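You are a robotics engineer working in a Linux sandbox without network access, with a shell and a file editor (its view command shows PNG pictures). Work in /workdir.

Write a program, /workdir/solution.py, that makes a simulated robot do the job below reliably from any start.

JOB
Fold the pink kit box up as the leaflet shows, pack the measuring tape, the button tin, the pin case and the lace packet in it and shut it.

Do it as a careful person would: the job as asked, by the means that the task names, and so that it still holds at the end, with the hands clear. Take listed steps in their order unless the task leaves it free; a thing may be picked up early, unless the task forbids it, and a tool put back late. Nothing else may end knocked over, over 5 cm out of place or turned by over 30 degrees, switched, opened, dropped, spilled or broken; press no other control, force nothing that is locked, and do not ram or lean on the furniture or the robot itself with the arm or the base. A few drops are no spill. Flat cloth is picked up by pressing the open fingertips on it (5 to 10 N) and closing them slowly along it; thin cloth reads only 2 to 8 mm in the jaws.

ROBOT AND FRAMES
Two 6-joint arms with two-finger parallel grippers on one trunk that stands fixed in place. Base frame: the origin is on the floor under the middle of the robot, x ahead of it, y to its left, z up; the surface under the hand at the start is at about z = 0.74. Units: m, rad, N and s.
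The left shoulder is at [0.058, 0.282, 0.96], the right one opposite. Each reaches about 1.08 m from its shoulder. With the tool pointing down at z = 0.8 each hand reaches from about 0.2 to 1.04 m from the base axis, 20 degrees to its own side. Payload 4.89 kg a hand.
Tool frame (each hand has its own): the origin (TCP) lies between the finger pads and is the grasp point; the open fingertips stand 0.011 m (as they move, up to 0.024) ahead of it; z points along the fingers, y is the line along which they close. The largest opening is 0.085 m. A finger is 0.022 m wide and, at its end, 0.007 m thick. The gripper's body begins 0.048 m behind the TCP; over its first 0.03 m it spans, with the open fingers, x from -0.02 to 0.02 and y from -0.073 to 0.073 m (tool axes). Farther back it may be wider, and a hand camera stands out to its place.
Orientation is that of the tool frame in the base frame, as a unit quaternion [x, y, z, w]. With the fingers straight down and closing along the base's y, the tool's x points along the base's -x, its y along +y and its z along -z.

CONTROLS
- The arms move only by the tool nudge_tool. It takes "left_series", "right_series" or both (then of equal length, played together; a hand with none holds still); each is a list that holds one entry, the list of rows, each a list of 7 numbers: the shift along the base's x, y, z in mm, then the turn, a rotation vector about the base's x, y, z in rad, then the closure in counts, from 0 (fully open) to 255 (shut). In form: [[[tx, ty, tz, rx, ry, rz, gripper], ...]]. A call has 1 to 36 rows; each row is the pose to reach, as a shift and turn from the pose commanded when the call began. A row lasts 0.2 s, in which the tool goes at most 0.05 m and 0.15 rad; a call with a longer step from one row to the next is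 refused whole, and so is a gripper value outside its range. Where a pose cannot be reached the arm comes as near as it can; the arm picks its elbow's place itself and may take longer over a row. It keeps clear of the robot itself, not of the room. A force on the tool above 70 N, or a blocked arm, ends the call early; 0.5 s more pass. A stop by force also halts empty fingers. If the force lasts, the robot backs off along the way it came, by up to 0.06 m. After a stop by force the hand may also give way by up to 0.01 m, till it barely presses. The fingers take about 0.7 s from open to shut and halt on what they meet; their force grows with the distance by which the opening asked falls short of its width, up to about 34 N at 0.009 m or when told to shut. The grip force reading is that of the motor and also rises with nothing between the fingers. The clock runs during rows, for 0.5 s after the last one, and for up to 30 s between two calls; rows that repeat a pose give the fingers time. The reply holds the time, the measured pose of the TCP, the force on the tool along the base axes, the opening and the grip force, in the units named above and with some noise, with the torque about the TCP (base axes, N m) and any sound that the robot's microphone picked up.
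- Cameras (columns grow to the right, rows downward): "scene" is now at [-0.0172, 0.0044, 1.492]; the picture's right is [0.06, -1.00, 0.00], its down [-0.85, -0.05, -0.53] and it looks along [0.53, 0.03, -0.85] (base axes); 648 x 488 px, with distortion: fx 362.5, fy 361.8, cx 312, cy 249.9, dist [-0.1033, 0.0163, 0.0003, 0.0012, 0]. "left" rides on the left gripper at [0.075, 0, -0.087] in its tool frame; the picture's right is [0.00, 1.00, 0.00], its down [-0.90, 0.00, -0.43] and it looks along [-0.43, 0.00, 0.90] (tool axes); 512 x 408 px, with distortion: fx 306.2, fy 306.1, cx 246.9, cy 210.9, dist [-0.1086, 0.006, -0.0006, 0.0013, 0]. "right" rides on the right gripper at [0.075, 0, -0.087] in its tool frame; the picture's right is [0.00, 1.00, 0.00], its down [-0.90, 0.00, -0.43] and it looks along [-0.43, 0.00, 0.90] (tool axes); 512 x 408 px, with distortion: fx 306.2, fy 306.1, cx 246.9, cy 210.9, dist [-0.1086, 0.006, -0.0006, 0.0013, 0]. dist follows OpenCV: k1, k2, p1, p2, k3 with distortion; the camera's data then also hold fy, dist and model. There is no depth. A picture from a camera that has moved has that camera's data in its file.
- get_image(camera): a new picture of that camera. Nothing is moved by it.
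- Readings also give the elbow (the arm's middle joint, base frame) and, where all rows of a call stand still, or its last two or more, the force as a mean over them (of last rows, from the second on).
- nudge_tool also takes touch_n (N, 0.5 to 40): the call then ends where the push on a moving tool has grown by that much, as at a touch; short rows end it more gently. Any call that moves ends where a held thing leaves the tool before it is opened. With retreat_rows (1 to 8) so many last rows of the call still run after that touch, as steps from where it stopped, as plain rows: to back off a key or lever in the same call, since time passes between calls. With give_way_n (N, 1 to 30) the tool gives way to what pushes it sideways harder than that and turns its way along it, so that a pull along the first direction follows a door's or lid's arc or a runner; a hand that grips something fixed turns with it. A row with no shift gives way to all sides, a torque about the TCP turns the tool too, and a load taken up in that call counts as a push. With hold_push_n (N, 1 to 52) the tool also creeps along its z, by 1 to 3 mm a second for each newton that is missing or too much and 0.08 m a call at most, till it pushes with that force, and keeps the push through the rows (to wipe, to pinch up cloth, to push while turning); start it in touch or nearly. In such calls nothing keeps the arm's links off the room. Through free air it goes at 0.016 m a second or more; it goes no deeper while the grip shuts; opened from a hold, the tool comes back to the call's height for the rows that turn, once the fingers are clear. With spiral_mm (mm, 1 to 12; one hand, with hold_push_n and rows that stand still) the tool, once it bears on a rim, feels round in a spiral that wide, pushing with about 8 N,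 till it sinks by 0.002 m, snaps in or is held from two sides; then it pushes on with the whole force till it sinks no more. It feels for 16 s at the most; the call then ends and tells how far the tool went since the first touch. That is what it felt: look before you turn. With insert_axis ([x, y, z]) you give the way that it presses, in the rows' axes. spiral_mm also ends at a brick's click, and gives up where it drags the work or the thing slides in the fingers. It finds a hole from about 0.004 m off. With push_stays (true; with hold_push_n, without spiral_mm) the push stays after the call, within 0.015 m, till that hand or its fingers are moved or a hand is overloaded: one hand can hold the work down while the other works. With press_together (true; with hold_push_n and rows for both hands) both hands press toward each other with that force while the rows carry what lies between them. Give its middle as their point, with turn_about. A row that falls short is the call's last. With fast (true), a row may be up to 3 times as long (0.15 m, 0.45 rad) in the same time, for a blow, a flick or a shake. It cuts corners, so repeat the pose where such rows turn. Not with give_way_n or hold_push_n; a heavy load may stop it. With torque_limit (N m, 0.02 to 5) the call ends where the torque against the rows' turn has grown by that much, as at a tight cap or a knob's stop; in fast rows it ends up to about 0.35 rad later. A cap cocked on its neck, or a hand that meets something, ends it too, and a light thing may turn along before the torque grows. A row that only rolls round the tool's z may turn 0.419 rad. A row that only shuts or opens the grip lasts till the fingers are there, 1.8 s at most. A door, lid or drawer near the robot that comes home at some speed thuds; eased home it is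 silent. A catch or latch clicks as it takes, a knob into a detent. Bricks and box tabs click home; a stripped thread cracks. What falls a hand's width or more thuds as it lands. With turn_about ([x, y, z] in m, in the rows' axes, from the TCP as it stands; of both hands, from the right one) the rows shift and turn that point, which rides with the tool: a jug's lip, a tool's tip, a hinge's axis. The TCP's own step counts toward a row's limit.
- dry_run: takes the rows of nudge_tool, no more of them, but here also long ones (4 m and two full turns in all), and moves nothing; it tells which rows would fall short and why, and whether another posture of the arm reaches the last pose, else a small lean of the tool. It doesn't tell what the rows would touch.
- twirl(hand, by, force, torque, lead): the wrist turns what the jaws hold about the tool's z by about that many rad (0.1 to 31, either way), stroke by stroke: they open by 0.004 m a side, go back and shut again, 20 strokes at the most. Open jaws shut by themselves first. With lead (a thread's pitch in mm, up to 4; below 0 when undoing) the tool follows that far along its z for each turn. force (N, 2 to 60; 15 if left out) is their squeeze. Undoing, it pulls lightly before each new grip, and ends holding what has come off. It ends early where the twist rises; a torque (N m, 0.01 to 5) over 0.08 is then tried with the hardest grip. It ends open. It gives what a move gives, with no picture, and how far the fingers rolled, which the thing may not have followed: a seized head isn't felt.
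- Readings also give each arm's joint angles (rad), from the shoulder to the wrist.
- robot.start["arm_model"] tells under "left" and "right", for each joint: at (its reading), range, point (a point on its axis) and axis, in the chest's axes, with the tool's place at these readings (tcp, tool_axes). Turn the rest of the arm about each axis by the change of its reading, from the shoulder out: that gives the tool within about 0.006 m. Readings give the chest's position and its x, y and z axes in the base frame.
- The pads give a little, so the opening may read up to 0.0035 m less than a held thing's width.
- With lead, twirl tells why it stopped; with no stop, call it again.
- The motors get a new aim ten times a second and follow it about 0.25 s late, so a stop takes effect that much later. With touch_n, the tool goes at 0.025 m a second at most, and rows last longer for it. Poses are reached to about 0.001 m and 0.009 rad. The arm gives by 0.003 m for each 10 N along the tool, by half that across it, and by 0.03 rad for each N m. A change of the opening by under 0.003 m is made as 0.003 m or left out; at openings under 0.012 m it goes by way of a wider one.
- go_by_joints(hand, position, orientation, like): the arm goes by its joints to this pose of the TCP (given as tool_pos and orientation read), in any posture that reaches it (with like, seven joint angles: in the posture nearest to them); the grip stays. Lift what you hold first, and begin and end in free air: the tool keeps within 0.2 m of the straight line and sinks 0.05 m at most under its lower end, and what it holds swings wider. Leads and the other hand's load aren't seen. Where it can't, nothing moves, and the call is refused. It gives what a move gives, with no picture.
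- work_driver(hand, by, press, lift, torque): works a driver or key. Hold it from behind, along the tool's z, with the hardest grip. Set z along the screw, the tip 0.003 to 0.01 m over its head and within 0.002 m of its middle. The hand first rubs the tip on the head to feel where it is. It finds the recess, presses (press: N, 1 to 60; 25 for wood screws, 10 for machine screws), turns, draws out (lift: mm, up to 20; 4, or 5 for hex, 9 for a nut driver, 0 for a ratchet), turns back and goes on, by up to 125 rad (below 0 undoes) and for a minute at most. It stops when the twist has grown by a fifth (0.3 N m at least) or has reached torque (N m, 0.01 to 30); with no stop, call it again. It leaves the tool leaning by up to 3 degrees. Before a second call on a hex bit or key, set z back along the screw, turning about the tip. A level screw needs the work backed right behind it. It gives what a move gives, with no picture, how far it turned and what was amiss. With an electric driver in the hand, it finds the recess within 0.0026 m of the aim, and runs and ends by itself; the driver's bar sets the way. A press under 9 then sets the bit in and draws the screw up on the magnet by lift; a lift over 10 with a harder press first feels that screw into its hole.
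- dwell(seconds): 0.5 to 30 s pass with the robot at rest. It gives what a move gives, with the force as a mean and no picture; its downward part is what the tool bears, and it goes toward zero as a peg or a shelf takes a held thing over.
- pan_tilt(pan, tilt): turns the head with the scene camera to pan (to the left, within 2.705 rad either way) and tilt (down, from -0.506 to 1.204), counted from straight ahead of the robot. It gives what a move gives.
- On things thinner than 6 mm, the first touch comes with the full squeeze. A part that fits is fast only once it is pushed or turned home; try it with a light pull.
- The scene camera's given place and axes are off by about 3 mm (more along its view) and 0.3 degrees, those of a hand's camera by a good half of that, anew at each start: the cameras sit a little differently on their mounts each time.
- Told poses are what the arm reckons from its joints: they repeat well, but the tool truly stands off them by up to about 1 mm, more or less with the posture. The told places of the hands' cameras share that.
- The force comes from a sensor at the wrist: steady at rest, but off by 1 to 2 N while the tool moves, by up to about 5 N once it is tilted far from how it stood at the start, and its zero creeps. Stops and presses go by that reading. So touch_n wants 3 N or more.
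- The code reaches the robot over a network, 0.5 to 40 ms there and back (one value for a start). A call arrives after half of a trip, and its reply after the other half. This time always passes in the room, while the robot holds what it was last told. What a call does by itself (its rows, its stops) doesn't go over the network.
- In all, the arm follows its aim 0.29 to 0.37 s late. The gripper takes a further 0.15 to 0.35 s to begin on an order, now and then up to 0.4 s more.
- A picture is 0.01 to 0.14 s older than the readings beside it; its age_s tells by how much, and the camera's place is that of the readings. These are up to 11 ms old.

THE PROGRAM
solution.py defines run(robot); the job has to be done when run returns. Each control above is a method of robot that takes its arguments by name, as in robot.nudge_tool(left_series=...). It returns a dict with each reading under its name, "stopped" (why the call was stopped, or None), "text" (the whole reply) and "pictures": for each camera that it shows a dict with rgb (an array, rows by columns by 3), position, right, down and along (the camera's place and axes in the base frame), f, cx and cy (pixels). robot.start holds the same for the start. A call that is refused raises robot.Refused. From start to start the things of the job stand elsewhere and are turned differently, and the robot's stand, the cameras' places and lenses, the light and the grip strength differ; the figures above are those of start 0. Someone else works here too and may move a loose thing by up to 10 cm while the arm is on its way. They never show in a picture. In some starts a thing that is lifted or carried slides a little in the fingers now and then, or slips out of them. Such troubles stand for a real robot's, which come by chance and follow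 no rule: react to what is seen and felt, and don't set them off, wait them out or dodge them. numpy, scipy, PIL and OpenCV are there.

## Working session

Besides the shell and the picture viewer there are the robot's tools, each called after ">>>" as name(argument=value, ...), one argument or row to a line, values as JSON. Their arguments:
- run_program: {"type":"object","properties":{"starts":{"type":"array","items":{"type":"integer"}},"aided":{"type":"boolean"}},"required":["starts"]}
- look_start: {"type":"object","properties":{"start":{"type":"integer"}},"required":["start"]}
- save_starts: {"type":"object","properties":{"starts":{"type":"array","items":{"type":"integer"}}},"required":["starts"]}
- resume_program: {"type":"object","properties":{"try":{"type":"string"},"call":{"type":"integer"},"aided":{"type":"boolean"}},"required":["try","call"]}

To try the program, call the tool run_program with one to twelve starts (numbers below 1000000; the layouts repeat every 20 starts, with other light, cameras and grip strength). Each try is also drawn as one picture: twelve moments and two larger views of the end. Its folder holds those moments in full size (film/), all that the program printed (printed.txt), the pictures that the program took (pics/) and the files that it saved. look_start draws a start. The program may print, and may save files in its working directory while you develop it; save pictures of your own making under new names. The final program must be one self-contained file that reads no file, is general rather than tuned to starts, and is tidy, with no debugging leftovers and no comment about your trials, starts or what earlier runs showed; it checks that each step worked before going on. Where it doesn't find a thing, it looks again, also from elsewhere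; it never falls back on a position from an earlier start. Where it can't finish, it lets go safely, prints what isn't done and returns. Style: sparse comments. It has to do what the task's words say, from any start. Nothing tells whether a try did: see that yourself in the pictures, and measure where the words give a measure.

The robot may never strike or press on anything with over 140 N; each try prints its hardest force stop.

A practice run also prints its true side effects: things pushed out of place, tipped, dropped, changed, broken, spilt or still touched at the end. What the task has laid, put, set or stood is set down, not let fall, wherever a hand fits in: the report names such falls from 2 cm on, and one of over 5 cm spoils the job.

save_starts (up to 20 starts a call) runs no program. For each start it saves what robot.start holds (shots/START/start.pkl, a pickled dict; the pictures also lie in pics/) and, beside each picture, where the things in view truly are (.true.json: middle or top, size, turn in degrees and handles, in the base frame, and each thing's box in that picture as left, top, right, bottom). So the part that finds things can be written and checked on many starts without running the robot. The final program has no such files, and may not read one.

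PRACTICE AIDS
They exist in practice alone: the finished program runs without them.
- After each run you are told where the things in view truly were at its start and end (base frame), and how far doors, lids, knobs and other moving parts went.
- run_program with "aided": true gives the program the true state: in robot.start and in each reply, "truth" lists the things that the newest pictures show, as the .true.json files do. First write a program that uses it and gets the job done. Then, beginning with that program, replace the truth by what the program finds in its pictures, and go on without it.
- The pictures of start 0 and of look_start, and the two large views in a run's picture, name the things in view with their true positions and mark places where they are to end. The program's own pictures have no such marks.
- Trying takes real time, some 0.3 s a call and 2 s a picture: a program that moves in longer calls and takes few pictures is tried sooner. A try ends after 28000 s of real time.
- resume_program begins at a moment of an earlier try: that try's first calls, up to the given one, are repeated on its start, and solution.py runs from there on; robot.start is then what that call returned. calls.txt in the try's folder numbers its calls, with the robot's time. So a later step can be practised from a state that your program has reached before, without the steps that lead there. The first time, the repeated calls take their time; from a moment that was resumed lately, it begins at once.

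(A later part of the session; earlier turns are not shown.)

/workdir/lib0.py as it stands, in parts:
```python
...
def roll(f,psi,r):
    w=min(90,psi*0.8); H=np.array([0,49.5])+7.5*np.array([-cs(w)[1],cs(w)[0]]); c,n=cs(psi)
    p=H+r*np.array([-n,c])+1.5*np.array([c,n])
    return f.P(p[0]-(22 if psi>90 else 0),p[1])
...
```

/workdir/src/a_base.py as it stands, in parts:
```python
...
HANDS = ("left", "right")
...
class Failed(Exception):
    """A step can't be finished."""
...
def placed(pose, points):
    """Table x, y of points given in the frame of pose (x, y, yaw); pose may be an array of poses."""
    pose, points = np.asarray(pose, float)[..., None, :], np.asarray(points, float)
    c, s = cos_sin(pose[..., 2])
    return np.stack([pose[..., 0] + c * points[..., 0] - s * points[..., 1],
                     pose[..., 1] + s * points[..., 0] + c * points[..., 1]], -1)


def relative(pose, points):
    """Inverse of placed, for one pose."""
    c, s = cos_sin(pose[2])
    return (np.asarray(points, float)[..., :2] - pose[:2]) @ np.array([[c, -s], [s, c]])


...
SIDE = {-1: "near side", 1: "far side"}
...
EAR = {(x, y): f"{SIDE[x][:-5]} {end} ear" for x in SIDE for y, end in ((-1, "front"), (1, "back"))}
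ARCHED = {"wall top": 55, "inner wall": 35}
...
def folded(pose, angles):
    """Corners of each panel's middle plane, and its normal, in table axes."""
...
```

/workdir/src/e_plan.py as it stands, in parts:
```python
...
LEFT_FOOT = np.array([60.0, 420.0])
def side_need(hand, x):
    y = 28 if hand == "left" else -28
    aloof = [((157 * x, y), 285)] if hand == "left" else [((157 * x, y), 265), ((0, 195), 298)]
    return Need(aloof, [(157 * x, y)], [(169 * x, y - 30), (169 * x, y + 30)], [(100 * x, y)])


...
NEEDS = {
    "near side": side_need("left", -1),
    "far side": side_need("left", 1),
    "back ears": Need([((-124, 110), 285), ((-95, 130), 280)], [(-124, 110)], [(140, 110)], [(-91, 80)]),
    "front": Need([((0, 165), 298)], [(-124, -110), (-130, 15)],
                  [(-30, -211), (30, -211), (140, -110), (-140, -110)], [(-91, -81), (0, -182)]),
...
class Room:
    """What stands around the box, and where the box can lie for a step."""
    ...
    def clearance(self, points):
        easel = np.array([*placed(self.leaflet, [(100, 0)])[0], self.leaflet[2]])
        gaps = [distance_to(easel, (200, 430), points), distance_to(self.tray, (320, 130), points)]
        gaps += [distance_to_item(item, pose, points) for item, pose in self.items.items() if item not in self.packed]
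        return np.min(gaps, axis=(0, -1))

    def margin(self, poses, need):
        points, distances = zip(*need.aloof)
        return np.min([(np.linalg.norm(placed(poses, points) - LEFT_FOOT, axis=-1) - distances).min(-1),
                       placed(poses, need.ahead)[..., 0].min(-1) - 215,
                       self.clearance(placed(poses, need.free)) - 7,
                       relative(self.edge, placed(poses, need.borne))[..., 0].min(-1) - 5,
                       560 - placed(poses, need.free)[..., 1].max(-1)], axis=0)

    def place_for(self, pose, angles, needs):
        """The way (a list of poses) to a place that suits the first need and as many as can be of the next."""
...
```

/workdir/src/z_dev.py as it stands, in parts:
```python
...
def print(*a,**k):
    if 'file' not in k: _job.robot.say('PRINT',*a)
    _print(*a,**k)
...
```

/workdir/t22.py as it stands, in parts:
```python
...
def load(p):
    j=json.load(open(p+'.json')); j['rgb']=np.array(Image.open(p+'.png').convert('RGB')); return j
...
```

```bash
cd /workdir && cat > t27.py <<'EOF'
import pickle,sys,numpy as np,cv2,collections,os
from multiprocessing import Pool
np.set_printoptions(precision=0,suppress=True,linewidth=200); cv2.setNumThreads(1)
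exec(''.join(open(f'src/{n}.py').read() for n in ('a_base','b_vision','c_find','d_arms','e_plan','f_job')))
corners=np.vstack([c for c,_ in folded(np.zeros(3),{}).values()])[:,:2]; hull=corners[ConvexHull(corners).vertices]
rim=np.vstack([np.linspace(a,b,20) for a,b in zip(hull,np.roll(hull,1,0))])
L=pickle.load(open('layouts.pkl','rb'))
def layout(seed):
    if seed<20: return L[seed][1:]
    g=np.random.default_rng(seed)
    while True:
        t=L[g.integers(20)][0]
        p=t+[g.uniform(-235,-105),g.uniform(545,660),g.uniform(-30,38)]
        lf=t+[g.uniform(-5,125),g.uniform(470,675),g.uniform(-18,20)]
        tr=t+[g.uniform(-210,-15),g.uniform(225,315),g.uniform(-18,18) if g.random()>.07 else -90]
        ed=np.array([t[0]-370,0,0]); R=Room(lf,tr,ed); P=placed(p,rim)
        if R.clearance(P)>0 and relative(ed,P)[:,0].min()>-65 and np.linalg.norm(P-LEFT_FOOT,axis=1).min()>135: return p,lf,tr,ed
def sim(seed):
    p,*A=layout(seed); R=Room(*A); ang={}; log=[]; worst=99; p0=p
    opts=[(R.margin(p,side_need(h,x)),h,x) for h in HANDS for x in SIDE]
    opts.sort(key=lambda o:-min(o[0],10)-4*(o[1]=='left')+o[2])
    m,h,x=opts[0]; log.append(f'first {h[0]}{x} {m:.0f}'); 
    if m<-6: return seed,'first',m,log,p0,A
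    ang[SIDE[x]]=86
    def room(*needs):
        nonlocal p,worst
        m=R.margin(p,NEEDS[needs[0]])
        if m<8:
            way=R.place_for(p,ang,[NEEDS[n] for n in needs])
            if way is None or R.margin(way[-1],NEEDS[needs[0]])<m+4:
                log.append(f'{needs[0]} stay {m:.0f}')
                if m<-2: raise Failed(needs[0])
            else: p=way[-1]; m=R.margin(p,NEEDS[needs[0]]); log.append(f'{needs[0]}>{p} {m:.0f}')
        worst=min(worst,m)
    try:
        room(SIDE[-x],"back ears","front","near wing","far wing","flap","lid"); ang[SIDE[-x]]=86
        room("back ears","front","near wing","far wing","flap","lid"); ang.update({EAR[a,1]:85 for a in SIDE})
        room("front","near wing","far wing","flap","lid"); ang.update({EAR[a,-1]:85 for a in SIDE})
        room("front","near wing","far wing","flap","lid"); ang.update(dict.fromkeys(("front wall",*ARCHED),89.5))
        W=['near wing','far wing']
        if R.margin(p,NEEDS['near wing'])<8<=R.margin(p,NEEDS['far wing']): W=W[::-1]
        room(*W,'flap','lid'); ang[W[0]]=95
        room(W[1],'flap','lid'); ang[W[1]]=95
        room('flap','lid'); ang['flap']=60
        room('lid')
    except Failed as e: return seed,str(e),0,log,p0,A
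    return seed,'ok',worst,log,p0,A
if __name__=='__main__':
    with Pool(os.cpu_count()) as P: res=P.map(sim,range(int(sys.argv[1])))
    print(os.cpu_count(),collections.Counter(r[1] for r in res), 'first margin pct',np.percentile([float(r[3][0].split()[-1]) for r in res],[1,5,10,25,50]))
    print('real',[(r[0],r[3][0],round(r[2])) for r in res[:20]])
    for r in [r for r in res if r[1]!='ok'][:14]: print(r[0],r[1],r[4],*r[5],r[3])
EOF
OMP_NUM_THREADS=1 OPENBLAS_NUM_THREADS=1 timeout 560 python t27.py 320
```

```text
2 Counter({'ok': 317, 'back ears': 3}) first margin pct [ 9. 16. 23. 44. 69.]
real [(0, 'first l-1 18', 19), (1, 'first l-1 26', 15), (2, 'first l-1 47', 14), (3, 'first l-1 51', 16), (4, 'first l-1 76', 17), (5, 'first l-1 14', 7), (6, 'first l-1 125', 18), (7, 'first l-1 29', 16), (8, 'first l1 129', 16), (9, 'first l-1 84', 17), (10, 'first l-1 20', 14), (11, 'first l-1 78', 15), (12, 'first l-1 59', 15), (13, 'first r-1 12', 9), (14, 'first l-1 94', 24), (15, 'first l-1 98', 17), (16, 'first l-1 102', 10), (17, 'first l1 126', 16), (18, 'first l-1 79', 17), (19, 'first l-1 21', 9)]
28 back ears [372. 176.  11.] [568. 226.   0.] [409. -83.  14.] [192.   0.   0.] ['first l1 23', 'near side>[396. 208.  21.] 16', 'back ears stay -48']
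98 back ears [397. 206. -20.] [563. 142. -15.] [377. -84.   3.] [192.   0.   0.] ['first r1 1', 'near side>[414. 178.   3.] 11', 'back ears stay -21']
121 back ears [366. 245.   9.] [634. 238.  -1.] [ 427. -151.  -90.] [192.   0.   0.] ['first l1 95', 'near side>[384. 226.  30.] 18', 'back ears stay -61']
```

>>> run_program(
  starts=[31405,47213,58819,60201,72448,83670,91131,104256,215384,326495],
)

```text
start 31405: the program ran to its end; ended at 583 s after 305 calls; force stops 0; side effects: none; picture: runs/077_start31405/film.png
truly, at the start (base frame, m): pink kit box middle [0.405, 0.154, 0.741], turned -3.0 degrees; measuring tape middle [0.554, -0.152, 0.752], turned 102.0 degrees; pink kit box inside top [0.405, 0.156, 0.743], turned -3.0 degrees; button tin middle [0.476, -0.138, 0.754], turned 74.0 degrees; pin case middle [0.402, -0.132, 0.753], turned 86.0 degrees; lace packet middle [0.329, -0.119, 0.752], turned 79.0 degrees; box leaflet middle [0.686, 0.246, 0.873], turned -98.0 degrees; folded yellow t-shirt middle [0.562, -0.394, 0.771], turned -89.0 degrees; folded yellow t-shirt middle [0.572, -0.39, 0.75], turned -91.0 degrees; pink kit box right back ear middle [0.526, 0.253, 0.741], turned to 0.0 degrees (shut 90.0, open 0.0); yellow t-shirt middle [0.846, -0.397, 0.78], its own corners (two of the hem, then the upper outer ends) [[0.829, -0.443, 0.749], [0.833, -0.377, 0.749], [0.828, -0.311, 0.749], [0.886, -0.457, 0.749]], the middle of its top edge [0.838, -0.356, 0.782], 19% lying open; pink kit box right lid wing middle [0.522, 0.357, 0.741], turned to 0.0 degrees (shut 90.0, open 0.0); finishing basket middle [0.843, -0.395, 0.777], turned -90.0 degrees; pink kit box right side middle [0.52, 0.148, 0.741], turned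 to 0.0 degrees (shut 90.0, open 0.0); pink kit box back wall middle [0.411, 0.26, 0.741], turned to -0.0 degrees (shut 90.0, open 0.0); pink kit box lid middle [0.417, 0.36, 0.741], turned to 0.0 degrees (shut 90.0, open 0.0)
truly, at the end (base frame, m): pink kit box middle [0.368, 0.221, 0.741], turned -31.0 degrees; pink kit box inside top [0.369, 0.222, 0.743], turned -31.0 degrees; notions tray middle [0.44, -0.135, 0.745], turned 82.0 degrees; pink kit box left back ear middle [0.353, 0.321, 0.766], turned to 89.4 degrees (shut 90.0, open 0.0); pink kit box back wall middle [0.41, 0.292, 0.766], turned to 87.5 degrees (shut 90.0, open 0.0); thumb nut middle [0.54, 0.717, 0.75], turned -90.0 degrees; pink kit box wall top middle [0.328, 0.153, 0.79], turned to 87.7 degrees (shut 90.0, open 0.0); pink kit box right side middle [0.447, 0.174, 0.766], turned to 89.6 degrees (shut 90.0, open 0.0); pink kit box right lid wing middle [0.444, 0.181, 0.769], turned to 94.5 degrees (shut 90.0, open 0.0); crank grip middle [0.598, 0.725, 0.762], turned -90.0 degrees; pink kit box front wall middle [0.326, 0.151, 0.766], turned to 89.4 degrees (shut 90.0, open 0.0); pink kit box inner wall middle [0.33, 0.157, 0.766], turned to 91.4 degrees (shut 90.0, open 0.0); pink kit box lid flap middle [0.332, 0.161, 0.766], turned to 85.6 degrees (shut 90.0, open 0.0); thumb nut middle [0.507, 0.763, 0.75], turned -90.0 degrees; winding cone middle [0.658, 0.737, 0.786], turned -90.0 degrees; pink kit box lid middle [0.372, 0.227, 0.787], turned to 94.0 degrees (shut 90.0, open 0.0)
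truly, parts that move: pink kit box right back ear turns from 90 (shut) to 0 (open) degrees: 0 at the start, -27.7 to 156.4 on the way, 89.4 at the end; pink kit box right lid wing turns from 90 (shut) to 0 (open) degrees: 0 at the start, 0 to 165.7 on the way, 94.5 at the end; pink kit box right side turns from 90 (shut) to 0 (open) degrees: 0 at the start, 0 to 146.1 on the way, 89.6 at the end; pink kit box back wall turns from 90 (shut) to 0 (open) degrees: -0 at the start, -0.2 to 90.5 on the way, 87.5 at the end; pink kit box lid turns from 90 (shut) to 0 (open) degrees: 0 at the start, -0.2 to 94 on the way, 94 at the end; pink kit box lid flap turns from 90 (shut) to 0 (open) degrees: 0 at the start, 0 to 111.5 on the way, 85.6 at the end; pink kit box left lid wing turns from 90 (shut) to 0 (open) degrees: 0 at the start, 0 to 164.3 on the way, 93.8 at the end; pink kit box front wall turns from 90 (shut) to 0 (open) degrees: -0 at the start, -0 to 90.6 on the way, 89.4 at the end
The box is folded, packed and shut.

start 47213: the program ran to its end; ended at 558 s after 294 calls; force stops 0; side effects: none; picture: runs/077_start47213/film.png
truly, at the start (base frame, m): pink kit box middle [0.393, 0.189, 0.741], turned -11.0 degrees; measuring tape middle [0.58, -0.141, 0.752], turned 118.0 degrees; pink kit box inside top [0.393, 0.191, 0.743], turned -11.0 degrees; button tin middle [0.501, -0.149, 0.754], turned 90.0 degrees; pin case middle [0.429, -0.164, 0.753], turned 102.0 degrees; lace packet middle [0.355, -0.173, 0.752], turned 95.0 degrees; notions tray middle [0.466, -0.157, 0.745], turned 98.0 degrees; box leaflet middle [0.673, 0.167, 0.873], turned -85.0 degrees; pink kit box right back ear middle [0.527, 0.27, 0.741],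 turned to 0.0 degrees (shut 90.0, open 0.0); folded yellow t-shirt middle [0.562, -0.445, 0.771], turned -89.0 degrees; pink kit box right lid wing middle [0.538, 0.374, 0.741], turned to 0.0 degrees (shut 90.0, open 0.0); pink kit box right side middle [0.506, 0.167, 0.741], turned to 0.0 degrees (shut 90.0, open 0.0); folded yellow t-shirt middle [0.572, -0.441, 0.75], turned -91.0 degrees; pink kit box right front ear middle [0.485, 0.061, 0.741], turned to -0.0 degrees (shut 90.0, open 0.0); pink kit box back wall middle [0.414, 0.293, 0.741], turned to -0.0 degrees (shut 90.0, open 0.0); pink kit box inner wall middle [0.361, 0.033, 0.741], turned to 0.0 degrees (shut 90.0, open 0.0)
truly, at the end (base frame, m): pink kit box middle [0.439, 0.088, 0.741], turned 0.0 degrees; pink kit box inside top [0.439, 0.09, 0.743], turned 0.0 degrees; notions tray middle [0.466, -0.157, 0.745], turned 98.0 degrees; pink kit box wall top middle [0.438, 0.01, 0.79], turned to 88.1 degrees (shut 90.0, open 0.0); pink kit box back wall middle [0.439, 0.171, 0.766], turned to 87.5 degrees (shut 90.0, open 0.0); pink kit box front wall middle [0.438, 0.006, 0.766], turned to 89.4 degrees (shut 90.0, open 0.0); pink kit box inner wall middle [0.438, 0.014, 0.766], turned to 91.1 degrees (shut 90.0, open 0.0); pink kit box lid flap middle [0.439, 0.018, 0.765], turned to 85.4 degrees (shut 90.0, open 0.0); pink kit box left front ear middle [0.376, 0.01, 0.766], turned to 89.6 degrees (shut 90.0, open 0.0); pink kit box left back ear middle [0.374, 0.167, 0.766], turned to 89.4 degrees (shut 90.0, open 0.0); box leaflet middle [0.673, 0.167, 0.873], turned -85.0 degrees; folded yellow t-shirt middle [0.562, -0.445, 0.771], turned -89.0 degrees; pink kit box lid middle [0.439, 0.095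, 0.787], turned to 94.2 degrees (shut 90.0, open 0.0); folded yellow t-shirt middle [0.572, -0.441, 0.75], turned -91.0 degrees; pink kit box right lid wing middle [0.524, 0.092, 0.769], turned to 94.5 degrees (shut 90.0, open 0.0); pink kit box right side middle [0.531, 0.088, 0.766], turned to 89.6 degrees (shut 90.0, open 0.0)
truly, parts that move: pink kit box right back ear turns from 90 (shut) to 0 (open) degrees: 0 at the start, -29.4 to 157.2 on the way, 89.4 at the end; pink kit box right lid wing turns from 90 (shut) to 0 (open) degrees: 0 at the start, 0 to 165.3 on the way, 94.5 at the end; pink kit box right side turns from 90 (shut) to 0 (open) degrees: 0 at the start, 0 to 147.2 on the way, 89.6 at the end; pink kit box right front ear turns from 90 (shut) to 0 (open) degrees: -0 at the start, -29.5 to 154.9 on the way, 89.6 at the end; pink kit box back wall turns from 90 (shut) to 0 (open) degrees: -0 at the start, -0.2 to 90.5 on the way, 87.5 at the end; pink kit box inner wall turns from 90 (shut) to 0 (open) degrees: 0 at the start, 0 to 108 on the way, 91.1 at the end; pink kit box lid flap turns from 90 (shut) to 0 (open) degrees: 0 at the start, 0 to 118.2 on the way, 85.4 at the end; pink kit box lid turns from 90 (shut) to 0 (open) degrees: 0 at the start, -0.2 to 94.2 on the way, 94.2 at the end
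The box is folded, packed and shut.

start 58819: the program ran to its end; ended at 532 s after 278 calls; force stops 0; side effects: none; picture: runs/077_start58819/film.png
truly, at the start (base frame, m): pink kit box middle [0.395, 0.185, 0.741], turned 17.0 degrees; measuring tape middle [0.426, -0.148, 0.752], turned -67.0 degrees; pink kit box inside top [0.394, 0.187, 0.743], turned 17.0 degrees; button tin middle [0.505, -0.147, 0.754], turned -95.0 degrees; pin case middle [0.579, -0.138, 0.753], turned -83.0 degrees; lace packet middle [0.653, -0.136, 0.752], turned -90.0 degrees; box leaflet middle [0.729, 0.177, 0.873], turned -99.0 degrees; notions tray middle [0.541, -0.142, 0.745], turned -87.0 degrees; folded yellow t-shirt middle [0.562, -0.395, 0.771], turned -89.0 degrees; pink kit box right side middle [0.506, 0.218, 0.741], turned to 0.0 degrees (shut 90.0, open 0.0); folded yellow t-shirt middle [0.572, -0.391, 0.75], turned -91.0 degrees; pink kit box right back ear middle [0.475, 0.319, 0.741], turned to 0.0 degrees (shut 90.0, open 0.0); pink kit box right front ear middle [0.536, 0.115, 0.741], turned to -0.0 degrees (shut 90.0, open 0.0); pink kit box right lid wing middle [0.435, 0.416, 0.741], turned to 0.0 degrees (shut 90.0, open 0.0); pink kit box inner wall middle [0.441, 0.032, 0.741], turned to 0.0 degrees (shut 90.0, open 0.0); pink kit box back wall middle [0.364, 0.286, 0.741], turned to -0.0 degrees (shut 90.0, open 0.0)
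truly, at the end (base frame, m): pink kit box middle [0.465, 0.184, 0.741], turned 0.0 degrees; pink kit box inside top [0.465, 0.186, 0.743], turned 0.0 degrees; notions tray middle [0.541, -0.142, 0.745], turned -87.0 degrees; pink kit box wall top middle [0.465, 0.106, 0.79], turned to 87.7 degrees (shut 90.0, open 0.0); pink kit box back wall middle [0.464, 0.267, 0.766], turned to 87.5 degrees (shut 90.0, open 0.0); pink kit box front wall middle [0.465, 0.103, 0.766], turned to 89.4 degrees (shut 90.0, open 0.0); pink kit box inner wall middle [0.465, 0.11, 0.766], turned to 91.4 degrees (shut 90.0, open 0.0); pink kit box lid flap middle [0.465, 0.114, 0.765], turned to 85.3 degrees (shut 90.0, open 0.0); pink kit box left back ear middle [0.4, 0.263, 0.766], turned to 89.4 degrees (shut 90.0, open 0.0); pink kit box lid middle [0.465, 0.191, 0.787], turned to 94.4 degrees (shut 90.0, open 0.0); thumb nut middle [0.54, 0.717, 0.75], turned -90.0 degrees; crank grip middle [0.598, 0.725, 0.762], turned -90.0 degrees; pink kit box right lid wing middle [0.55, 0.189, 0.768], turned to 94.0 degrees (shut 90.0, open 0.0); pink kit box left lid wing middle [0.379, 0.189, 0.768], turned to 95.1 degrees (shut 90.0, open 0.0); folded yellow t-shirt middle [0.562, -0.395, 0.771], turned -89.0 degrees; pink kit box right side middle [0.556, 0.185, 0.766], turned to 89.6 degrees (shut 90.0, open 0.0)
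truly, parts that move: pink kit box right side turns from 90 (shut) to 0 (open) degrees: 0 at the start, 0 to 146.6 on the way, 89.6 at the end; pink kit box right back ear turns from 90 (shut) to 0 (open) degrees: 0 at the start, -27.9 to 158.1 on the way, 89.4 at the end; pink kit box right front ear turns from 90 (shut) to 0 (open) degrees: -0 at the start, -27.9 to 151.8 on the way, 89.6 at the end; pink kit box right lid wing turns from 90 (shut) to 0 (open) degrees: 0 at the start, 0 to 164.8 on the way, 94 at the end; pink kit box inner wall turns from 90 (shut) to 0 (open) degrees: 0 at the start, 0 to 106.5 on the way, 91.4 at the end; pink kit box back wall turns from 90 (shut) to 0 (open) degrees: -0 at the start, -0.2 to 90.5 on the way, 87.5 at the end; pink kit box lid flap turns from 90 (shut) to 0 (open) degrees: 0 at the start, 0 to 116.7 on the way, 85.3 at the end; pink kit box lid turns from 90 (shut) to 0 (open) degrees: 0 at the start, -0.2 to 94.4 on the way, 94.4 at the end
The box is folded, packed and shut.

start 60201: the program ran to its end; ended at 554 s after 287 calls; force stops 0; side effects: none; picture: runs/077_start60201/film.png
truly, at the start (base frame, m): pink kit box middle [0.393, 0.154, 0.741], turned 17.0 degrees; measuring tape middle [0.358, -0.151, 0.752], turned -69.0 degrees; pink kit box inside top [0.393, 0.156, 0.743], turned 17.0 degrees; button tin middle [0.438, -0.152, 0.754], turned -97.0 degrees; pin case middle [0.511, -0.146, 0.753], turned -85.0 degrees; lace packet middle [0.585, -0.147, 0.752], turned -92.0 degrees; box leaflet middle [0.697, 0.197, 0.873], turned -75.0 degrees; folded yellow t-shirt middle [0.612, -0.444, 0.771], turned -89.0 degrees; pink kit box right side middle [0.504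, 0.188, 0.741], turned to 0.0 degrees (shut 90.0, open 0.0); pink kit box right front ear middle [0.536, 0.086, 0.741], turned to -0.0 degrees (shut 90.0, open 0.0); folded yellow t-shirt middle [0.622, -0.44, 0.75], turned -91.0 degrees; pink kit box front wall middle [0.425, 0.053, 0.741], turned to -0.0 degrees (shut 90.0, open 0.0); pink kit box wall top middle [0.433, 0.027, 0.741], turned to -0.0 degrees (shut 90.0, open 0.0); pink kit box right back ear middle [0.473, 0.289, 0.741], turned to 0.0 degrees (shut 90.0, open 0.0); pink kit box inner wall middle [0.441, 0.001, 0.741], turned to -0.0 degrees (shut 90.0, open 0.0); pink kit box back wall middle [0.362, 0.255, 0.741], turned to -0.0 degrees (shut 90.0, open 0.0)
truly, at the end (base frame, m): pink kit box middle [0.443, 0.101, 0.741], turned 3.0 degrees; pink kit box inside top [0.443, 0.103, 0.743], turned 3.0 degrees; notions tray middle [0.473, -0.149, 0.745], turned -89.0 degrees; pink kit box wall top middle [0.447, 0.023, 0.79], turned to 87.9 degrees (shut 90.0, open 0.0); pink kit box back wall middle [0.438, 0.184, 0.766], turned to 87.4 degrees (shut 90.0, open 0.0); pink kit box front wall middle [0.448, 0.019, 0.766], turned to 89.4 degrees (shut 90.0, open 0.0); pink kit box inner wall middle [0.447, 0.026, 0.766], turned to 91.3 degrees (shut 90.0, open 0.0); pink kit box lid flap middle [0.447, 0.031, 0.768], turned to 86.3 degrees (shut 90.0, open 0.0); pink kit box left front ear middle [0.385, 0.019, 0.766], turned to 89.6 degrees (shut 90.0, open 0.0); pink kit box left back ear middle [0.374, 0.176, 0.766], turned to 89.4 degrees (shut 90.0, open 0.0); box leaflet middle [0.697, 0.197, 0.873], turned -75.0 degrees; pink kit box lid middle [0.443, 0.108, 0.788], turned to 93.4 degrees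 (shut 90.0, open 0.0); pink kit box right lid wing middle [0.528, 0.11, 0.77], turned to 94.3 degrees (shut 90.0, open 0.0); folded yellow t-shirt middle [0.612, -0.444, 0.771], turned -89.0 degrees; pink kit box right side middle [0.534, 0.106, 0.766], turned to 89.7 degrees (shut 90.0, open 0.0); folded yellow t-shirt middle [0.622, -0.44, 0.75], turned -91.0 degrees
truly, parts that move: pink kit box right side turns from 90 (shut) to 0 (open) degrees: 0 at the start, 0 to 146.7 on the way, 89.7 at the end; pink kit box right front ear turns from 90 (shut) to 0 (open) degrees: -0 at the start, -27.9 to 153.9 on the way, 89.6 at the end; pink kit box front wall turns from 90 (shut) to 0 (open) degrees: -0 at the start, -0 to 90.5 on the way, 89.4 at the end; pink kit box wall top turns from 90 (shut) to 0 (open) degrees: -0 at the start, -0 to 97.2 on the way, 87.9 at the end; pink kit box right back ear turns from 90 (shut) to 0 (open) degrees: 0 at the start, -27.9 to 158.5 on the way, 89.4 at the end; pink kit box inner wall turns from 90 (shut) to 0 (open) degrees: -0 at the start, -0 to 106.9 on the way, 91.3 at the end; pink kit box back wall turns from 90 (shut) to 0 (open) degrees: -0 at the start, -0.3 to 90.5 on the way, 87.4 at the end; pink kit box right lid wing turns from 90 (shut) to 0 (open) degrees: 0 at the start, 0 to 165.1 on the way, 94.3 at the end
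The box is folded, packed and shut.

start 72448: the program ran to its end; ended at 498 s after 258 calls; force stops 0; side effects: none; picture: runs/077_start72448/film.png
truly, at the start (base frame, m): pink kit box middle [0.33, 0.087, 0.741], turned 9.0 degrees; measuring tape middle [0.295, -0.192, 0.752], turned -72.0 degrees; pink kit box inside top [0.329, 0.089, 0.743], turned 9.0 degrees; button tin middle [0.374, -0.198, 0.754], turned -100.0 degrees; pin case middle [0.448, -0.196, 0.753], turned -88.0 degrees; lace packet middle [0.522, -0.201, 0.752], turned -95.0 degrees; box leaflet middle [0.739, 0.104, 0.873], turned -106.0 degrees; folded yellow t-shirt middle [0.562, -0.495, 0.771], turned -89.0 degrees; folded yellow t-shirt middle [0.572, -0.491, 0.75], turned -91.0 degrees; pink kit box right side middle [0.444, 0.104, 0.741], turned to 0.0 degrees (shut 90.0, open 0.0); pink kit box right front ear middle [0.46, -0.002, 0.741], turned to -0.0 degrees (shut 90.0, open 0.0); notions tray middle [0.41, -0.196, 0.745], turned -92.0 degrees; yellow t-shirt middle [0.845, -0.497, 0.78], its own corners (two of the hem, then the upper outer ends) [[0.829, -0.543, 0.749], [0.833, -0.478, 0.749], [0.828, -0.411, 0.749], [0.886, -0.558, 0.749]], the middle of its top edge [0.838, -0.456, 0.782], 19% lying open; finishing basket middle [0.843, -0.495, 0.777], turned -90.0 degrees; pink kit box right back ear middle [0.428, 0.208, 0.741], turned to 0.0 degrees (shut 90.0, open 0.0); pink kit box front wall middle [0.345, -0.018, 0.741], turned to -0.0 degrees (shut 90.0, open 0.0)
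truly, at the end (base frame, m): pink kit box middle [0.455, 0.107, 0.741], turned -12.0 degrees; pink kit box inside top [0.455, 0.108, 0.743], turned -12.0 degrees; notions tray middle [0.41, -0.196, 0.745], turned -92.0 degrees; pink kit box wall top middle [0.438, 0.03, 0.79], turned to 88.3 degrees (shut 90.0, open 0.0); pink kit box left back ear middle [0.408, 0.197, 0.766], turned to 89.4 degrees (shut 90.0, open 0.0); pink kit box back wall middle [0.472, 0.187, 0.766], turned to 87.4 degrees (shut 90.0, open 0.0); pink kit box front wall middle [0.437, 0.027, 0.766], turned to 89.4 degrees (shut 90.0, open 0.0); pink kit box inner wall middle [0.439, 0.034, 0.766], turned to 90.9 degrees (shut 90.0, open 0.0); pink kit box lid flap middle [0.44, 0.038, 0.767], turned to 86.2 degrees (shut 90.0, open 0.0); pink kit box left front ear middle [0.377, 0.043, 0.766], turned to 89.6 degrees (shut 90.0, open 0.0); thumb nut middle [0.54, 0.617, 0.75], turned -90.0 degrees; crank grip middle [0.598, 0.625, 0.762], turned -90.0 degrees; pink kit box lid middle [0.456, 0.113, 0.788], turned to 93.5 degrees (shut 90.0, open 0.0); pink kit box left lid wing middle [0.372, 0.129, 0.77], turned to 94.0 degrees (shut 90.0, open 0.0); pink kit box right side middle [0.544, 0.087, 0.766], turned to 89.7 degrees (shut 90.0, open 0.0); pink kit box right lid wing middle [0.539, 0.092, 0.77], turned to 94.3 degrees (shut 90.0, open 0.0)
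truly, parts that move: pink kit box right side turns from 90 (shut) to 0 (open) degrees: 0 at the start, 0 to 146.8 on the way, 89.7 at the end; pink kit box right front ear turns from 90 (shut) to 0 (open) degrees: -0 at the start, -28.1 to 154.7 on the way, 89.6 at the end; pink kit box right back ear turns from 90 (shut) to 0 (open) degrees: 0 at the start, -28 to 157.9 on the way, 89.4 at the end; pink kit box front wall turns from 90 (shut) to 0 (open) degrees: -0 at the start, -0 to 90.5 on the way, 89.4 at the end; pink kit box right lid wing turns from 90 (shut) to 0 (open) degrees: 0 at the start, 0 to 165 on the way, 94.3 at the end; pink kit box lid flap turns from 90 (shut) to 0 (open) degrees: 0 at the start, 0 to 117.7 on the way, 86.2 at the end; pink kit box lid turns from 90 (shut) to 0 (open) degrees: 0 at the start, -0.2 to 93.5 on the way, 93.5 at the end; pink kit box back wall turns from 90 (shut) to 0 (open) degrees: -0 at the start, -0.2 to 90.5 on the way, 87.4 at the end
The box is folded, packed and shut.

start 83670: the program ran to its end; ended at 544 s after 277 calls; force stops 0; side effects: none; picture: runs/077_start83670/film.png
truly, at the start (base frame, m): pink kit box middle [0.468, 0.227, 0.741], turned 2.0 degrees; measuring tape middle [0.637, -0.103, 0.752], turned 129.0 degrees; pink kit box inside top [0.468, 0.229, 0.743], turned 2.0 degrees; button tin middle [0.562, -0.126, 0.754], turned 101.0 degrees; pin case middle [0.493, -0.155, 0.753], turned 113.0 degrees; lace packet middle [0.423, -0.177, 0.752], turned 106.0 degrees; box leaflet middle [0.74, 0.207, 0.873], turned -86.0 degrees; folded yellow t-shirt middle [0.612, -0.394, 0.771], turned -89.0 degrees; pink kit box right side middle [0.583, 0.232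, 0.741], turned to 0.0 degrees (shut 90.0, open 0.0); folded yellow t-shirt middle [0.622, -0.39, 0.75], turned -91.0 degrees; pink kit box right back ear middle [0.579, 0.337, 0.741], turned to 0.0 degrees (shut 90.0, open 0.0); pink kit box right front ear middle [0.588, 0.124, 0.741], turned to -0.0 degrees (shut 90.0, open 0.0); yellow t-shirt middle [0.896, -0.397, 0.78], its own corners (two of the hem, then the upper outer ends) [[0.879, -0.443, 0.749], [0.883, -0.377, 0.749], [0.878, -0.311, 0.749], [0.936, -0.457, 0.749]], the middle of its top edge [0.888, -0.356, 0.782], 19% lying open; pink kit box back wall middle [0.463, 0.333, 0.741], turned to -0.0 degrees (shut 90.0, open 0.0); pink kit box right lid wing middle [0.564, 0.441, 0.741], turned to 0.0 degrees (shut 90.0, open 0.0); pink kit box front wall middle [0.472, 0.121, 0.741], turned to -0.0 degrees (shut 90.0, open 0.0)
truly, at the end (base frame, m): pink kit box middle [0.398, 0.106, 0.741], turned 0.0 degrees; pink kit box inside top [0.398, 0.108, 0.743], turned 0.0 degrees; notions tray middle [0.529, -0.14, 0.745], turned 109.0 degrees; pink kit box wall top middle [0.398, 0.028, 0.79], turned to 88.0 degrees (shut 90.0, open 0.0); pink kit box back wall middle [0.398, 0.189, 0.766], turned to 87.5 degrees (shut 90.0, open 0.0); pink kit box front wall middle [0.398, 0.024, 0.766], turned to 89.4 degrees (shut 90.0, open 0.0); pink kit box inner wall middle [0.398, 0.031, 0.766], turned to 91.1 degrees (shut 90.0, open 0.0); pink kit box lid flap middle [0.398, 0.036, 0.764], turned to 85.1 degrees (shut 90.0, open 0.0); folded yellow t-shirt middle [0.612, -0.394, 0.771], turned -89.0 degrees; pink kit box left back ear middle [0.334, 0.185, 0.766], turned to 89.4 degrees (shut 90.0, open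 0.0); pink kit box left front ear middle [0.335, 0.028, 0.766], turned to 89.6 degrees (shut 90.0, open 0.0); folded yellow t-shirt middle [0.622, -0.39, 0.75], turned -91.0 degrees; pink kit box lid middle [0.398, 0.113, 0.787], turned to 94.5 degrees (shut 90.0, open 0.0); pink kit box right lid wing middle [0.484, 0.11, 0.768], turned to 94.0 degrees (shut 90.0, open 0.0); box leaflet middle [0.74, 0.207, 0.873], turned -86.0 degrees; pink kit box right side middle [0.49, 0.106, 0.766], turned to 89.6 degrees (shut 90.0, open 0.0)
truly, parts that move: pink kit box right side turns from 90 (shut) to 0 (open) degrees: 0 at the start, 0 to 146.2 on the way, 89.6 at the end; pink kit box right back ear turns from 90 (shut) to 0 (open) degrees: 0 at the start, -27.9 to 156.1 on the way, 89.4 at the end; pink kit box right front ear turns from 90 (shut) to 0 (open) degrees: -0 at the start, -27.9 to 151.1 on the way, 89.6 at the end; pink kit box back wall turns from 90 (shut) to 0 (open) degrees: -0 at the start, -0.2 to 90.5 on the way, 87.5 at the end; pink kit box right lid wing turns from 90 (shut) to 0 (open) degrees: 0 at the start, 0 to 164.4 on the way, 94 at the end; pink kit box front wall turns from 90 (shut) to 0 (open) degrees: -0 at the start, -0 to 90.5 on the way, 89.4 at the end; pink kit box lid flap turns from 90 (shut) to 0 (open) degrees: 0 at the start, 0 to 114.5 on the way, 85.1 at the end; pink kit box lid turns from 90 (shut) to 0 (open) degrees: 0 at the start, -0.2 to 94.5 on the way, 94.5 at the end
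The box is folded, packed and shut.

start 91131: the program ran to its end; ended at 516 s after 256 calls; force stops 0; side effects: none; picture: runs/077_start91131/film.png
truly, at the start (base frame, m): pink kit box middle [0.468, 0.151, 0.741], turned 32.0 degrees; measuring tape middle [0.442, -0.328, 0.752], turned 19.0 degrees; pink kit box inside top [0.467, 0.152, 0.743], turned 32.0 degrees; button tin middle [0.447, -0.249, 0.754], turned -9.0 degrees; pin case middle [0.444, -0.175, 0.753], turned 3.0 degrees; lace packet middle [0.448, -0.101, 0.752], turned -4.0 degrees; box leaflet middle [0.78, 0.222, 0.873], turned -80.0 degrees; folded yellow t-shirt middle [0.662, -0.445, 0.771], turned -89.0 degrees; pink kit box right side middle [0.567, 0.211, 0.741], turned to 0.0 degrees (shut 90.0, open 0.0); pink kit box right front ear middle [0.623, 0.12, 0.741], turned to -0.0 degrees (shut 90.0, open 0.0); folded yellow t-shirt middle [0.672, -0.441, 0.75], turned -91.0 degrees; pink kit box right back ear middle [0.512, 0.301, 0.741], turned to 0.0 degrees (shut 90.0, open 0.0); pink kit box front wall middle [0.524, 0.061, 0.741], turned to -0.0 degrees (shut 90.0, open 0.0); pink kit box wall top middle [0.538, 0.037, 0.741], turned to -0.0 degrees (shut 90.0, open 0.0); pink kit box back wall middle [0.413, 0.241, 0.741], turned to -0.0 degrees (shut 90.0, open 0.0); pink kit box inner wall middle [0.552, 0.014, 0.741], turned to -0.0 degrees (shut 90.0, open 0.0)
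truly, at the end (base frame, m): pink kit box middle [0.504, 0.15, 0.741], turned -1.0 degrees; pink kit box inside top [0.504, 0.152, 0.743], turned -1.0 degrees; notions tray middle [0.445, -0.213, 0.745], turned -1.0 degrees; pink kit box wall top middle [0.504, 0.072, 0.79], turned to 87.8 degrees (shut 90.0, open 0.0); pink kit box back wall middle [0.505, 0.233, 0.766], turned to 87.5 degrees (shut 90.0, open 0.0); pink kit box front wall middle [0.504, 0.068, 0.766], turned to 89.4 degrees (shut 90.0, open 0.0); pink kit box inner wall middle [0.504, 0.075, 0.766], turned to 91.3 degrees (shut 90.0, open 0.0); pink kit box lid flap middle [0.504, 0.08, 0.767], turned to 86.0 degrees (shut 90.0, open 0.0); pink kit box left back ear middle [0.441, 0.229, 0.766], turned to 89.4 degrees (shut 90.0, open 0.0); pink kit box left front ear middle [0.441, 0.072, 0.766], turned to 89.6 degrees (shut 90.0, open 0.0); pink kit box lid middle [0.505, 0.157, 0.788], turned to 93.7 degrees (shut 90.0, open 0.0); thumb nut middle [0.64, 0.667, 0.75], turned -90.0 degrees; pink kit box left lid wing middle [0.419, 0.155, 0.769], turned to 93.8 degrees (shut 90.0, open 0.0); pink kit box right lid wing middle [0.59, 0.154, 0.769], turned to 94.8 degrees (shut 90.0, open 0.0); pink kit box left side middle [0.413, 0.151, 0.766], turned to 89.7 degrees (shut 90.0, open 0.0); pink kit box right side middle [0.596, 0.149, 0.766], turned to 89.7 degrees (shut 90.0, open 0.0)
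truly, parts that move: pink kit box right side turns from 90 (shut) to 0 (open) degrees: 0 at the start, 0 to 146.7 on the way, 89.7 at the end; pink kit box right front ear turns from 90 (shut) to 0 (open) degrees: -0 at the start, -27.9 to 153.6 on the way, 89.6 at the end; pink kit box right back ear turns from 90 (shut) to 0 (open) degrees: 0 at the start, -27.9 to 155.5 on the way, 89.4 at the end; pink kit box front wall turns from 90 (shut) to 0 (open) degrees: -0 at the start, -0 to 89.9 on the way, 89.4 at the end; pink kit box wall top turns from 90 (shut) to 0 (open) degrees: -0 at the start, -0 to 97 on the way, 87.8 at the end; pink kit box back wall turns from 90 (shut) to 0 (open) degrees: -0 at the start, -0.2 to 90.5 on the way, 87.5 at the end; pink kit box inner wall turns from 90 (shut) to 0 (open) degrees: -0 at the start, -0 to 107.7 on the way, 91.3 at the end; pink kit box right lid wing turns from 90 (shut) to 0 (open) degrees: 0 at the start, 0 to 165.9 on the way, 94.8 at the end
The box is folded, packed and shut.

start 104256: the program ran to its end; ended at 511 s after 262 calls; force stops 0; side effects: none; picture: runs/077_start104256/film.png
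truly, at the start (base frame, m): pink kit box middle [0.569, 0.108, 0.741], turned 37.0 degrees; measuring tape middle [0.713, -0.171, 0.752], turned 109.0 degrees; pink kit box inside top [0.568, 0.109, 0.743], turned 37.0 degrees; button tin middle [0.634, -0.166, 0.754], turned 81.0 degrees; pin case middle [0.56, -0.169, 0.753], turned 93.0 degrees; lace packet middle [0.486, -0.165, 0.752], turned 86.0 degrees; pink kit box right back ear middle [0.598, 0.262, 0.741], turned to 0.0 degrees (shut 90.0, open 0.0); pink kit box right side middle [0.662, 0.178, 0.741], turned to 0.0 degrees (shut 90.0, open 0.0); pink kit box right lid wing middle [0.527, 0.339, 0.741], turned to 0.0 degrees (shut 90.0, open 0.0); pink kit box right front ear middle [0.726, 0.092, 0.741], turned to -0.0 degrees (shut 90.0, open 0.0); folded yellow t-shirt middle [0.712, -0.444, 0.771], turned -89.0 degrees; pink kit box back wall middle [0.506, 0.192, 0.741], turned to -0.0 degrees (shut 90.0, open 0.0); folded yellow t-shirt middle [0.722, -0.44, 0.75], turned -91.0 degrees; box leaflet middle [0.902, 0.043, 0.873], turned -86.0 degrees; pink kit box lid middle [0.445, 0.273, 0.741], turned to 0.0 degrees (shut 90.0, open 0.0); notions tray middle [0.598, -0.168, 0.745], turned 89.0 degrees
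truly, at the end (base frame, m): pink kit box middle [0.576, 0.108, 0.741], turned -1.0 degrees; pink kit box inside top [0.576, 0.11, 0.743], turned -1.0 degrees; notions tray middle [0.598, -0.168, 0.745], turned 89.0 degrees; pink kit box wall top middle [0.576, 0.03, 0.79], turned to 87.8 degrees (shut 90.0, open 0.0); pink kit box back wall middle [0.577, 0.191, 0.766], turned to 87.5 degrees (shut 90.0, open 0.0); pink kit box front wall middle [0.576, 0.026, 0.766], turned to 89.4 degrees (shut 90.0, open 0.0); pink kit box inner wall middle [0.576, 0.033, 0.766], turned to 91.3 degrees (shut 90.0, open 0.0); pink kit box lid flap middle [0.576, 0.038, 0.765], turned to 85.3 degrees (shut 90.0, open 0.0); pink kit box left back ear middle [0.513, 0.187, 0.766], turned to 89.4 degrees (shut 90.0, open 0.0); pink kit box left front ear middle [0.513, 0.03, 0.766], turned to 89.6 degrees (shut 90.0, open 0.0); pink kit box lid middle [0.576, 0.115, 0.787], turned to 94.3 degrees (shut 90.0, open 0.0); folded yellow t-shirt middle [0.712, -0.444, 0.771], turned -89.0 degrees; pink kit box left lid wing middle [0.491, 0.114, 0.769], turned to 95.3 degrees (shut 90.0, open 0.0); pink kit box right lid wing middle [0.662, 0.112, 0.769], turned to 95.2 degrees (shut 90.0, open 0.0); thumb nut middle [0.69, 0.667, 0.75], turned -90.0 degrees; pink kit box right side middle [0.668, 0.107, 0.766], turned to 89.6 degrees (shut 90.0, open 0.0)
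truly, parts that move: pink kit box right back ear turns from 90 (shut) to 0 (open) degrees: 0 at the start, -27.9 to 156.3 on the way, 89.4 at the end; pink kit box right side turns from 90 (shut) to 0 (open) degrees: 0 at the start, 0 to 146.7 on the way, 89.6 at the end; pink kit box right lid wing turns from 90 (shut) to 0 (open) degrees: 0 at the start, 0 to 166.7 on the way, 95.2 at the end; pink kit box right front ear turns from 90 (shut) to 0 (open) degrees: -0 at the start, -27.9 to 154.5 on the way, 89.6 at the end; pink kit box back wall turns from 90 (shut) to 0 (open) degrees: -0 at the start, -0.2 to 90.5 on the way, 87.5 at the end; pink kit box lid turns from 90 (shut) to 0 (open) degrees: 0 at the start, -0.2 to 94.3 on the way, 94.3 at the end; pink kit box lid flap turns from 90 (shut) to 0 (open) degrees: 0 at the start, 0 to 116.7 on the way, 85.3 at the end; pink kit box left lid wing turns from 90 (shut) to 0 (open) degrees: 0 at the start, 0 to 166.7 on the way, 95.3 at the end
The box is folded, packed and shut.

start 215384: the program ran to its end; ended at 535 s after 274 calls; force stops 0; side effects: none; picture: runs/077_start215384/film.png
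truly, at the start (base frame, m): pink kit box middle [0.455, 0.122, 0.741], turned 0.0 degrees; measuring tape middle [0.573, -0.25, 0.752], turned 100.0 degrees; pink kit box inside top [0.455, 0.124, 0.743], turned 0.0 degrees; button tin middle [0.496, -0.233, 0.754], turned 72.0 degrees; pin case middle [0.422, -0.225, 0.753], turned 84.0 degrees; lace packet middle [0.35, -0.211, 0.752], turned 77.0 degrees; box leaflet middle [0.699, 0.117, 0.873], turned -91.0 degrees; folded yellow t-shirt middle [0.562, -0.495, 0.771], turned -89.0 degrees; folded yellow t-shirt middle [0.572, -0.491, 0.75], turned -91.0 degrees; pink kit box right side middle [0.571, 0.122, 0.741], turned to 0.0 degrees (shut 90.0, open 0.0); pink kit box right back ear middle [0.57, 0.228, 0.741], turned to 0.0 degrees (shut 90.0, open 0.0); pink kit box right front ear middle [0.571, 0.015, 0.741], turned to -0.0 degrees (shut 90.0, open 0.0); pink kit box back wall middle [0.455, 0.228, 0.741], turned to -0.0 degrees (shut 90.0, open 0.0); pink kit box front wall middle [0.455, 0.016, 0.741], turned to -0.0 degrees (shut 90.0, open 0.0); pink kit box wall top middle [0.455, -0.011, 0.741], turned to -0.0 degrees (shut 90.0, open 0.0); pink kit box right lid wing middle [0.56, 0.332, 0.741], turned to 0.0 degrees (shut 90.0, open 0.0)
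truly, at the end (base frame, m): pink kit box middle [0.468, 0.04, 0.741], turned -1.0 degrees; pink kit box inside top [0.468, 0.042, 0.743], turned -1.0 degrees; notions tray middle [0.46, -0.23, 0.745], turned 80.0 degrees; pink kit box wall top middle [0.467, -0.038, 0.79], turned to 89.0 degrees (shut 90.0, open 0.0); pink kit box back wall middle [0.469, 0.123, 0.766], turned to 87.5 degrees (shut 90.0, open 0.0); pink kit box front wall middle [0.467, -0.042, 0.766], turned to 89.4 degrees (shut 90.0, open 0.0); pink kit box inner wall middle [0.467, -0.034, 0.766], turned to 90.1 degrees (shut 90.0, open 0.0); pink kit box lid flap middle [0.467, -0.03, 0.766], turned to 85.9 degrees (shut 90.0, open 0.0); pink kit box left back ear middle [0.405, 0.12, 0.766], turned to 89.4 degrees (shut 90.0, open 0.0); pink kit box left front ear middle [0.405, -0.037, 0.766], turned to 89.6 degrees (shut 90.0, open 0.0); folded yellow t-shirt middle [0.562, -0.495, 0.771], turned -89.0 degrees; pink kit box lid middle [0.468, 0.047, 0.788], turned to 93.8 degrees (shut 90.0, open 0.0); box leaflet middle [0.699, 0.117, 0.873], turned -91.0 degrees; folded yellow t-shirt middle [0.572, -0.491, 0.75], turned -91.0 degrees; pink kit box left lid wing middle [0.383, 0.046, 0.769], turned to 94.6 degrees (shut 90.0, open 0.0); pink kit box right lid wing middle [0.554, 0.043, 0.769], turned to 94.4 degrees (shut 90.0, open 0.0)
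truly, parts that move: pink kit box right side turns from 90 (shut) to 0 (open) degrees: 0 at the start, 0 to 146.7 on the way, 89.7 at the end; pink kit box right back ear turns from 90 (shut) to 0 (open) degrees: 0 at the start, -27.9 to 157.6 on the way, 89.4 at the end; pink kit box right front ear turns from 90 (shut) to 0 (open) degrees: -0 at the start, -27.9 to 154 on the way, 89.6 at the end; pink kit box back wall turns from 90 (shut) to 0 (open) degrees: -0 at the start, -0.2 to 90.5 on the way, 87.5 at the end; pink kit box front wall turns from 90 (shut) to 0 (open) degrees: -0 at the start, -0 to 90.5 on the way, 89.4 at the end; pink kit box wall top turns from 90 (shut) to 0 (open) degrees: -0 at the start, -0 to 97.5 on the way, 89 at the end; pink kit box right lid wing turns from 90 (shut) to 0 (open) degrees: 0 at the start, 0 to 165.3 on the way, 94.4 at the end; pink kit box lid flap turns from 90 (shut) to 0 (open) degrees: 0 at the start, 0 to 118.2 on the way, 85.9 at the end
The box is folded, packed and shut.

start 326495: the program ran to its end; ended at 506 s after 269 calls; force stops 0; side effects: none; picture: runs/077_start326495/film.png
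truly, at the start (base frame, m): pink kit box middle [0.516, 0.093, 0.741], turned -26.0 degrees; measuring tape middle [0.442, -0.189, 0.752], turned -68.0 degrees; pink kit box inside top [0.517, 0.094, 0.743], turned -26.0 degrees; button tin middle [0.521, -0.189, 0.754], turned -96.0 degrees; pin case middle [0.595, -0.181, 0.753], turned -84.0 degrees; lace packet middle [0.669, -0.181, 0.752], turned -91.0 degrees; folded yellow t-shirt middle [0.712, -0.494, 0.771], turned -89.0 degrees; folded yellow t-shirt middle [0.722, -0.49, 0.75], turned -91.0 degrees; pink kit box right back ear middle [0.666, 0.136, 0.741], turned to 0.0 degrees (shut 90.0, open 0.0); pink kit box back wall middle [0.563, 0.188, 0.741], turned to -0.0 degrees (shut 90.0, open 0.0); box leaflet middle [0.844, 0.156, 0.873], turned -88.0 degrees; pink kit box right side middle [0.62, 0.042, 0.741], turned to 0.0 degrees (shut 90.0, open 0.0); notions tray middle [0.557, -0.185, 0.745], turned -88.0 degrees; pink kit box right lid wing middle [0.703, 0.234, 0.741], turned to 0.0 degrees (shut 90.0, open 0.0); pink kit box lid middle [0.607, 0.278, 0.741], turned to 0.0 degrees (shut 90.0, open 0.0); pink kit box right front ear middle [0.573, -0.055, 0.741], turned to -0.0 degrees (shut 90.0, open 0.0)
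truly, at the end (base frame, m): pink kit box middle [0.52, 0.117, 0.741], turned 0.0 degrees; pink kit box inside top [0.52, 0.118, 0.743], turned 0.0 degrees; notions tray middle [0.557, -0.185, 0.745], turned -88.0 degrees; pink kit box wall top middle [0.519, 0.038, 0.79], turned to 89.2 degrees (shut 90.0, open 0.0); pink kit box back wall middle [0.52, 0.199, 0.766], turned to 87.4 degrees (shut 90.0, open 0.0); pink kit box front wall middle [0.519, 0.035, 0.766], turned to 89.4 degrees (shut 90.0, open 0.0); pink kit box inner wall middle [0.519, 0.042, 0.766], turned to 89.9 degrees (shut 90.0, open 0.0); pink kit box left back ear middle [0.456, 0.196, 0.766], turned to 89.4 degrees (shut 90.0, open 0.0); pink kit box lid flap middle [0.519, 0.046, 0.767], turned to 86.2 degrees (shut 90.0, open 0.0); pink kit box lid middle [0.52, 0.124, 0.788], turned to 93.5 degrees (shut 90.0, open 0.0); thumb nut middle [0.69, 0.617, 0.75], turned -90.0 degrees; pink kit box left lid wing middle [0.434, 0.122, 0.77], turned to 95.6 degrees (shut 90.0, open 0.0); pink kit box right lid wing middle [0.605, 0.12, 0.77], turned to 94.0 degrees (shut 90.0, open 0.0); pink kit box left side middle [0.428, 0.117, 0.766], turned to 89.8 degrees (shut 90.0, open 0.0); pink kit box right side middle [0.611, 0.116, 0.766], turned to 89.7 degrees (shut 90.0, open 0.0); thumb nut middle [0.657, 0.663, 0.75], turned -90.0 degrees
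truly, parts that move: pink kit box right back ear turns from 90 (shut) to 0 (open) degrees: 0 at the start, -27.9 to 156.6 on the way, 89.4 at the end; pink kit box back wall turns from 90 (shut) to 0 (open) degrees: -0 at the start, -0.2 to 90.5 on the way, 87.4 at the end; pink kit box right side turns from 90 (shut) to 0 (open) degrees: 0 at the start, 0 to 146.6 on the way, 89.7 at the end; pink kit box right lid wing turns from 90 (shut) to 0 (open) degrees: 0 at the start, 0 to 164.6 on the way, 94 at the end; pink kit box lid turns from 90 (shut) to 0 (open) degrees: 0 at the start, -0.2 to 93.5 on the way, 93.5 at the end; pink kit box right front ear turns from 90 (shut) to 0 (open) degrees: -0 at the start, -27.9 to 156.5 on the way, 89.6 at the end; pink kit box left lid wing turns from 90 (shut) to 0 (open) degrees: 0 at the start, 0 to 167.4 on the way, 95.6 at the end; pink kit box lid flap turns from 90 (shut) to 0 (open) degrees: 0 at the start, 0 to 116.7 on the way, 86.2 at the end
pin case: the fingers don't get down beside the pin case
The box is folded, packed and shut.
```

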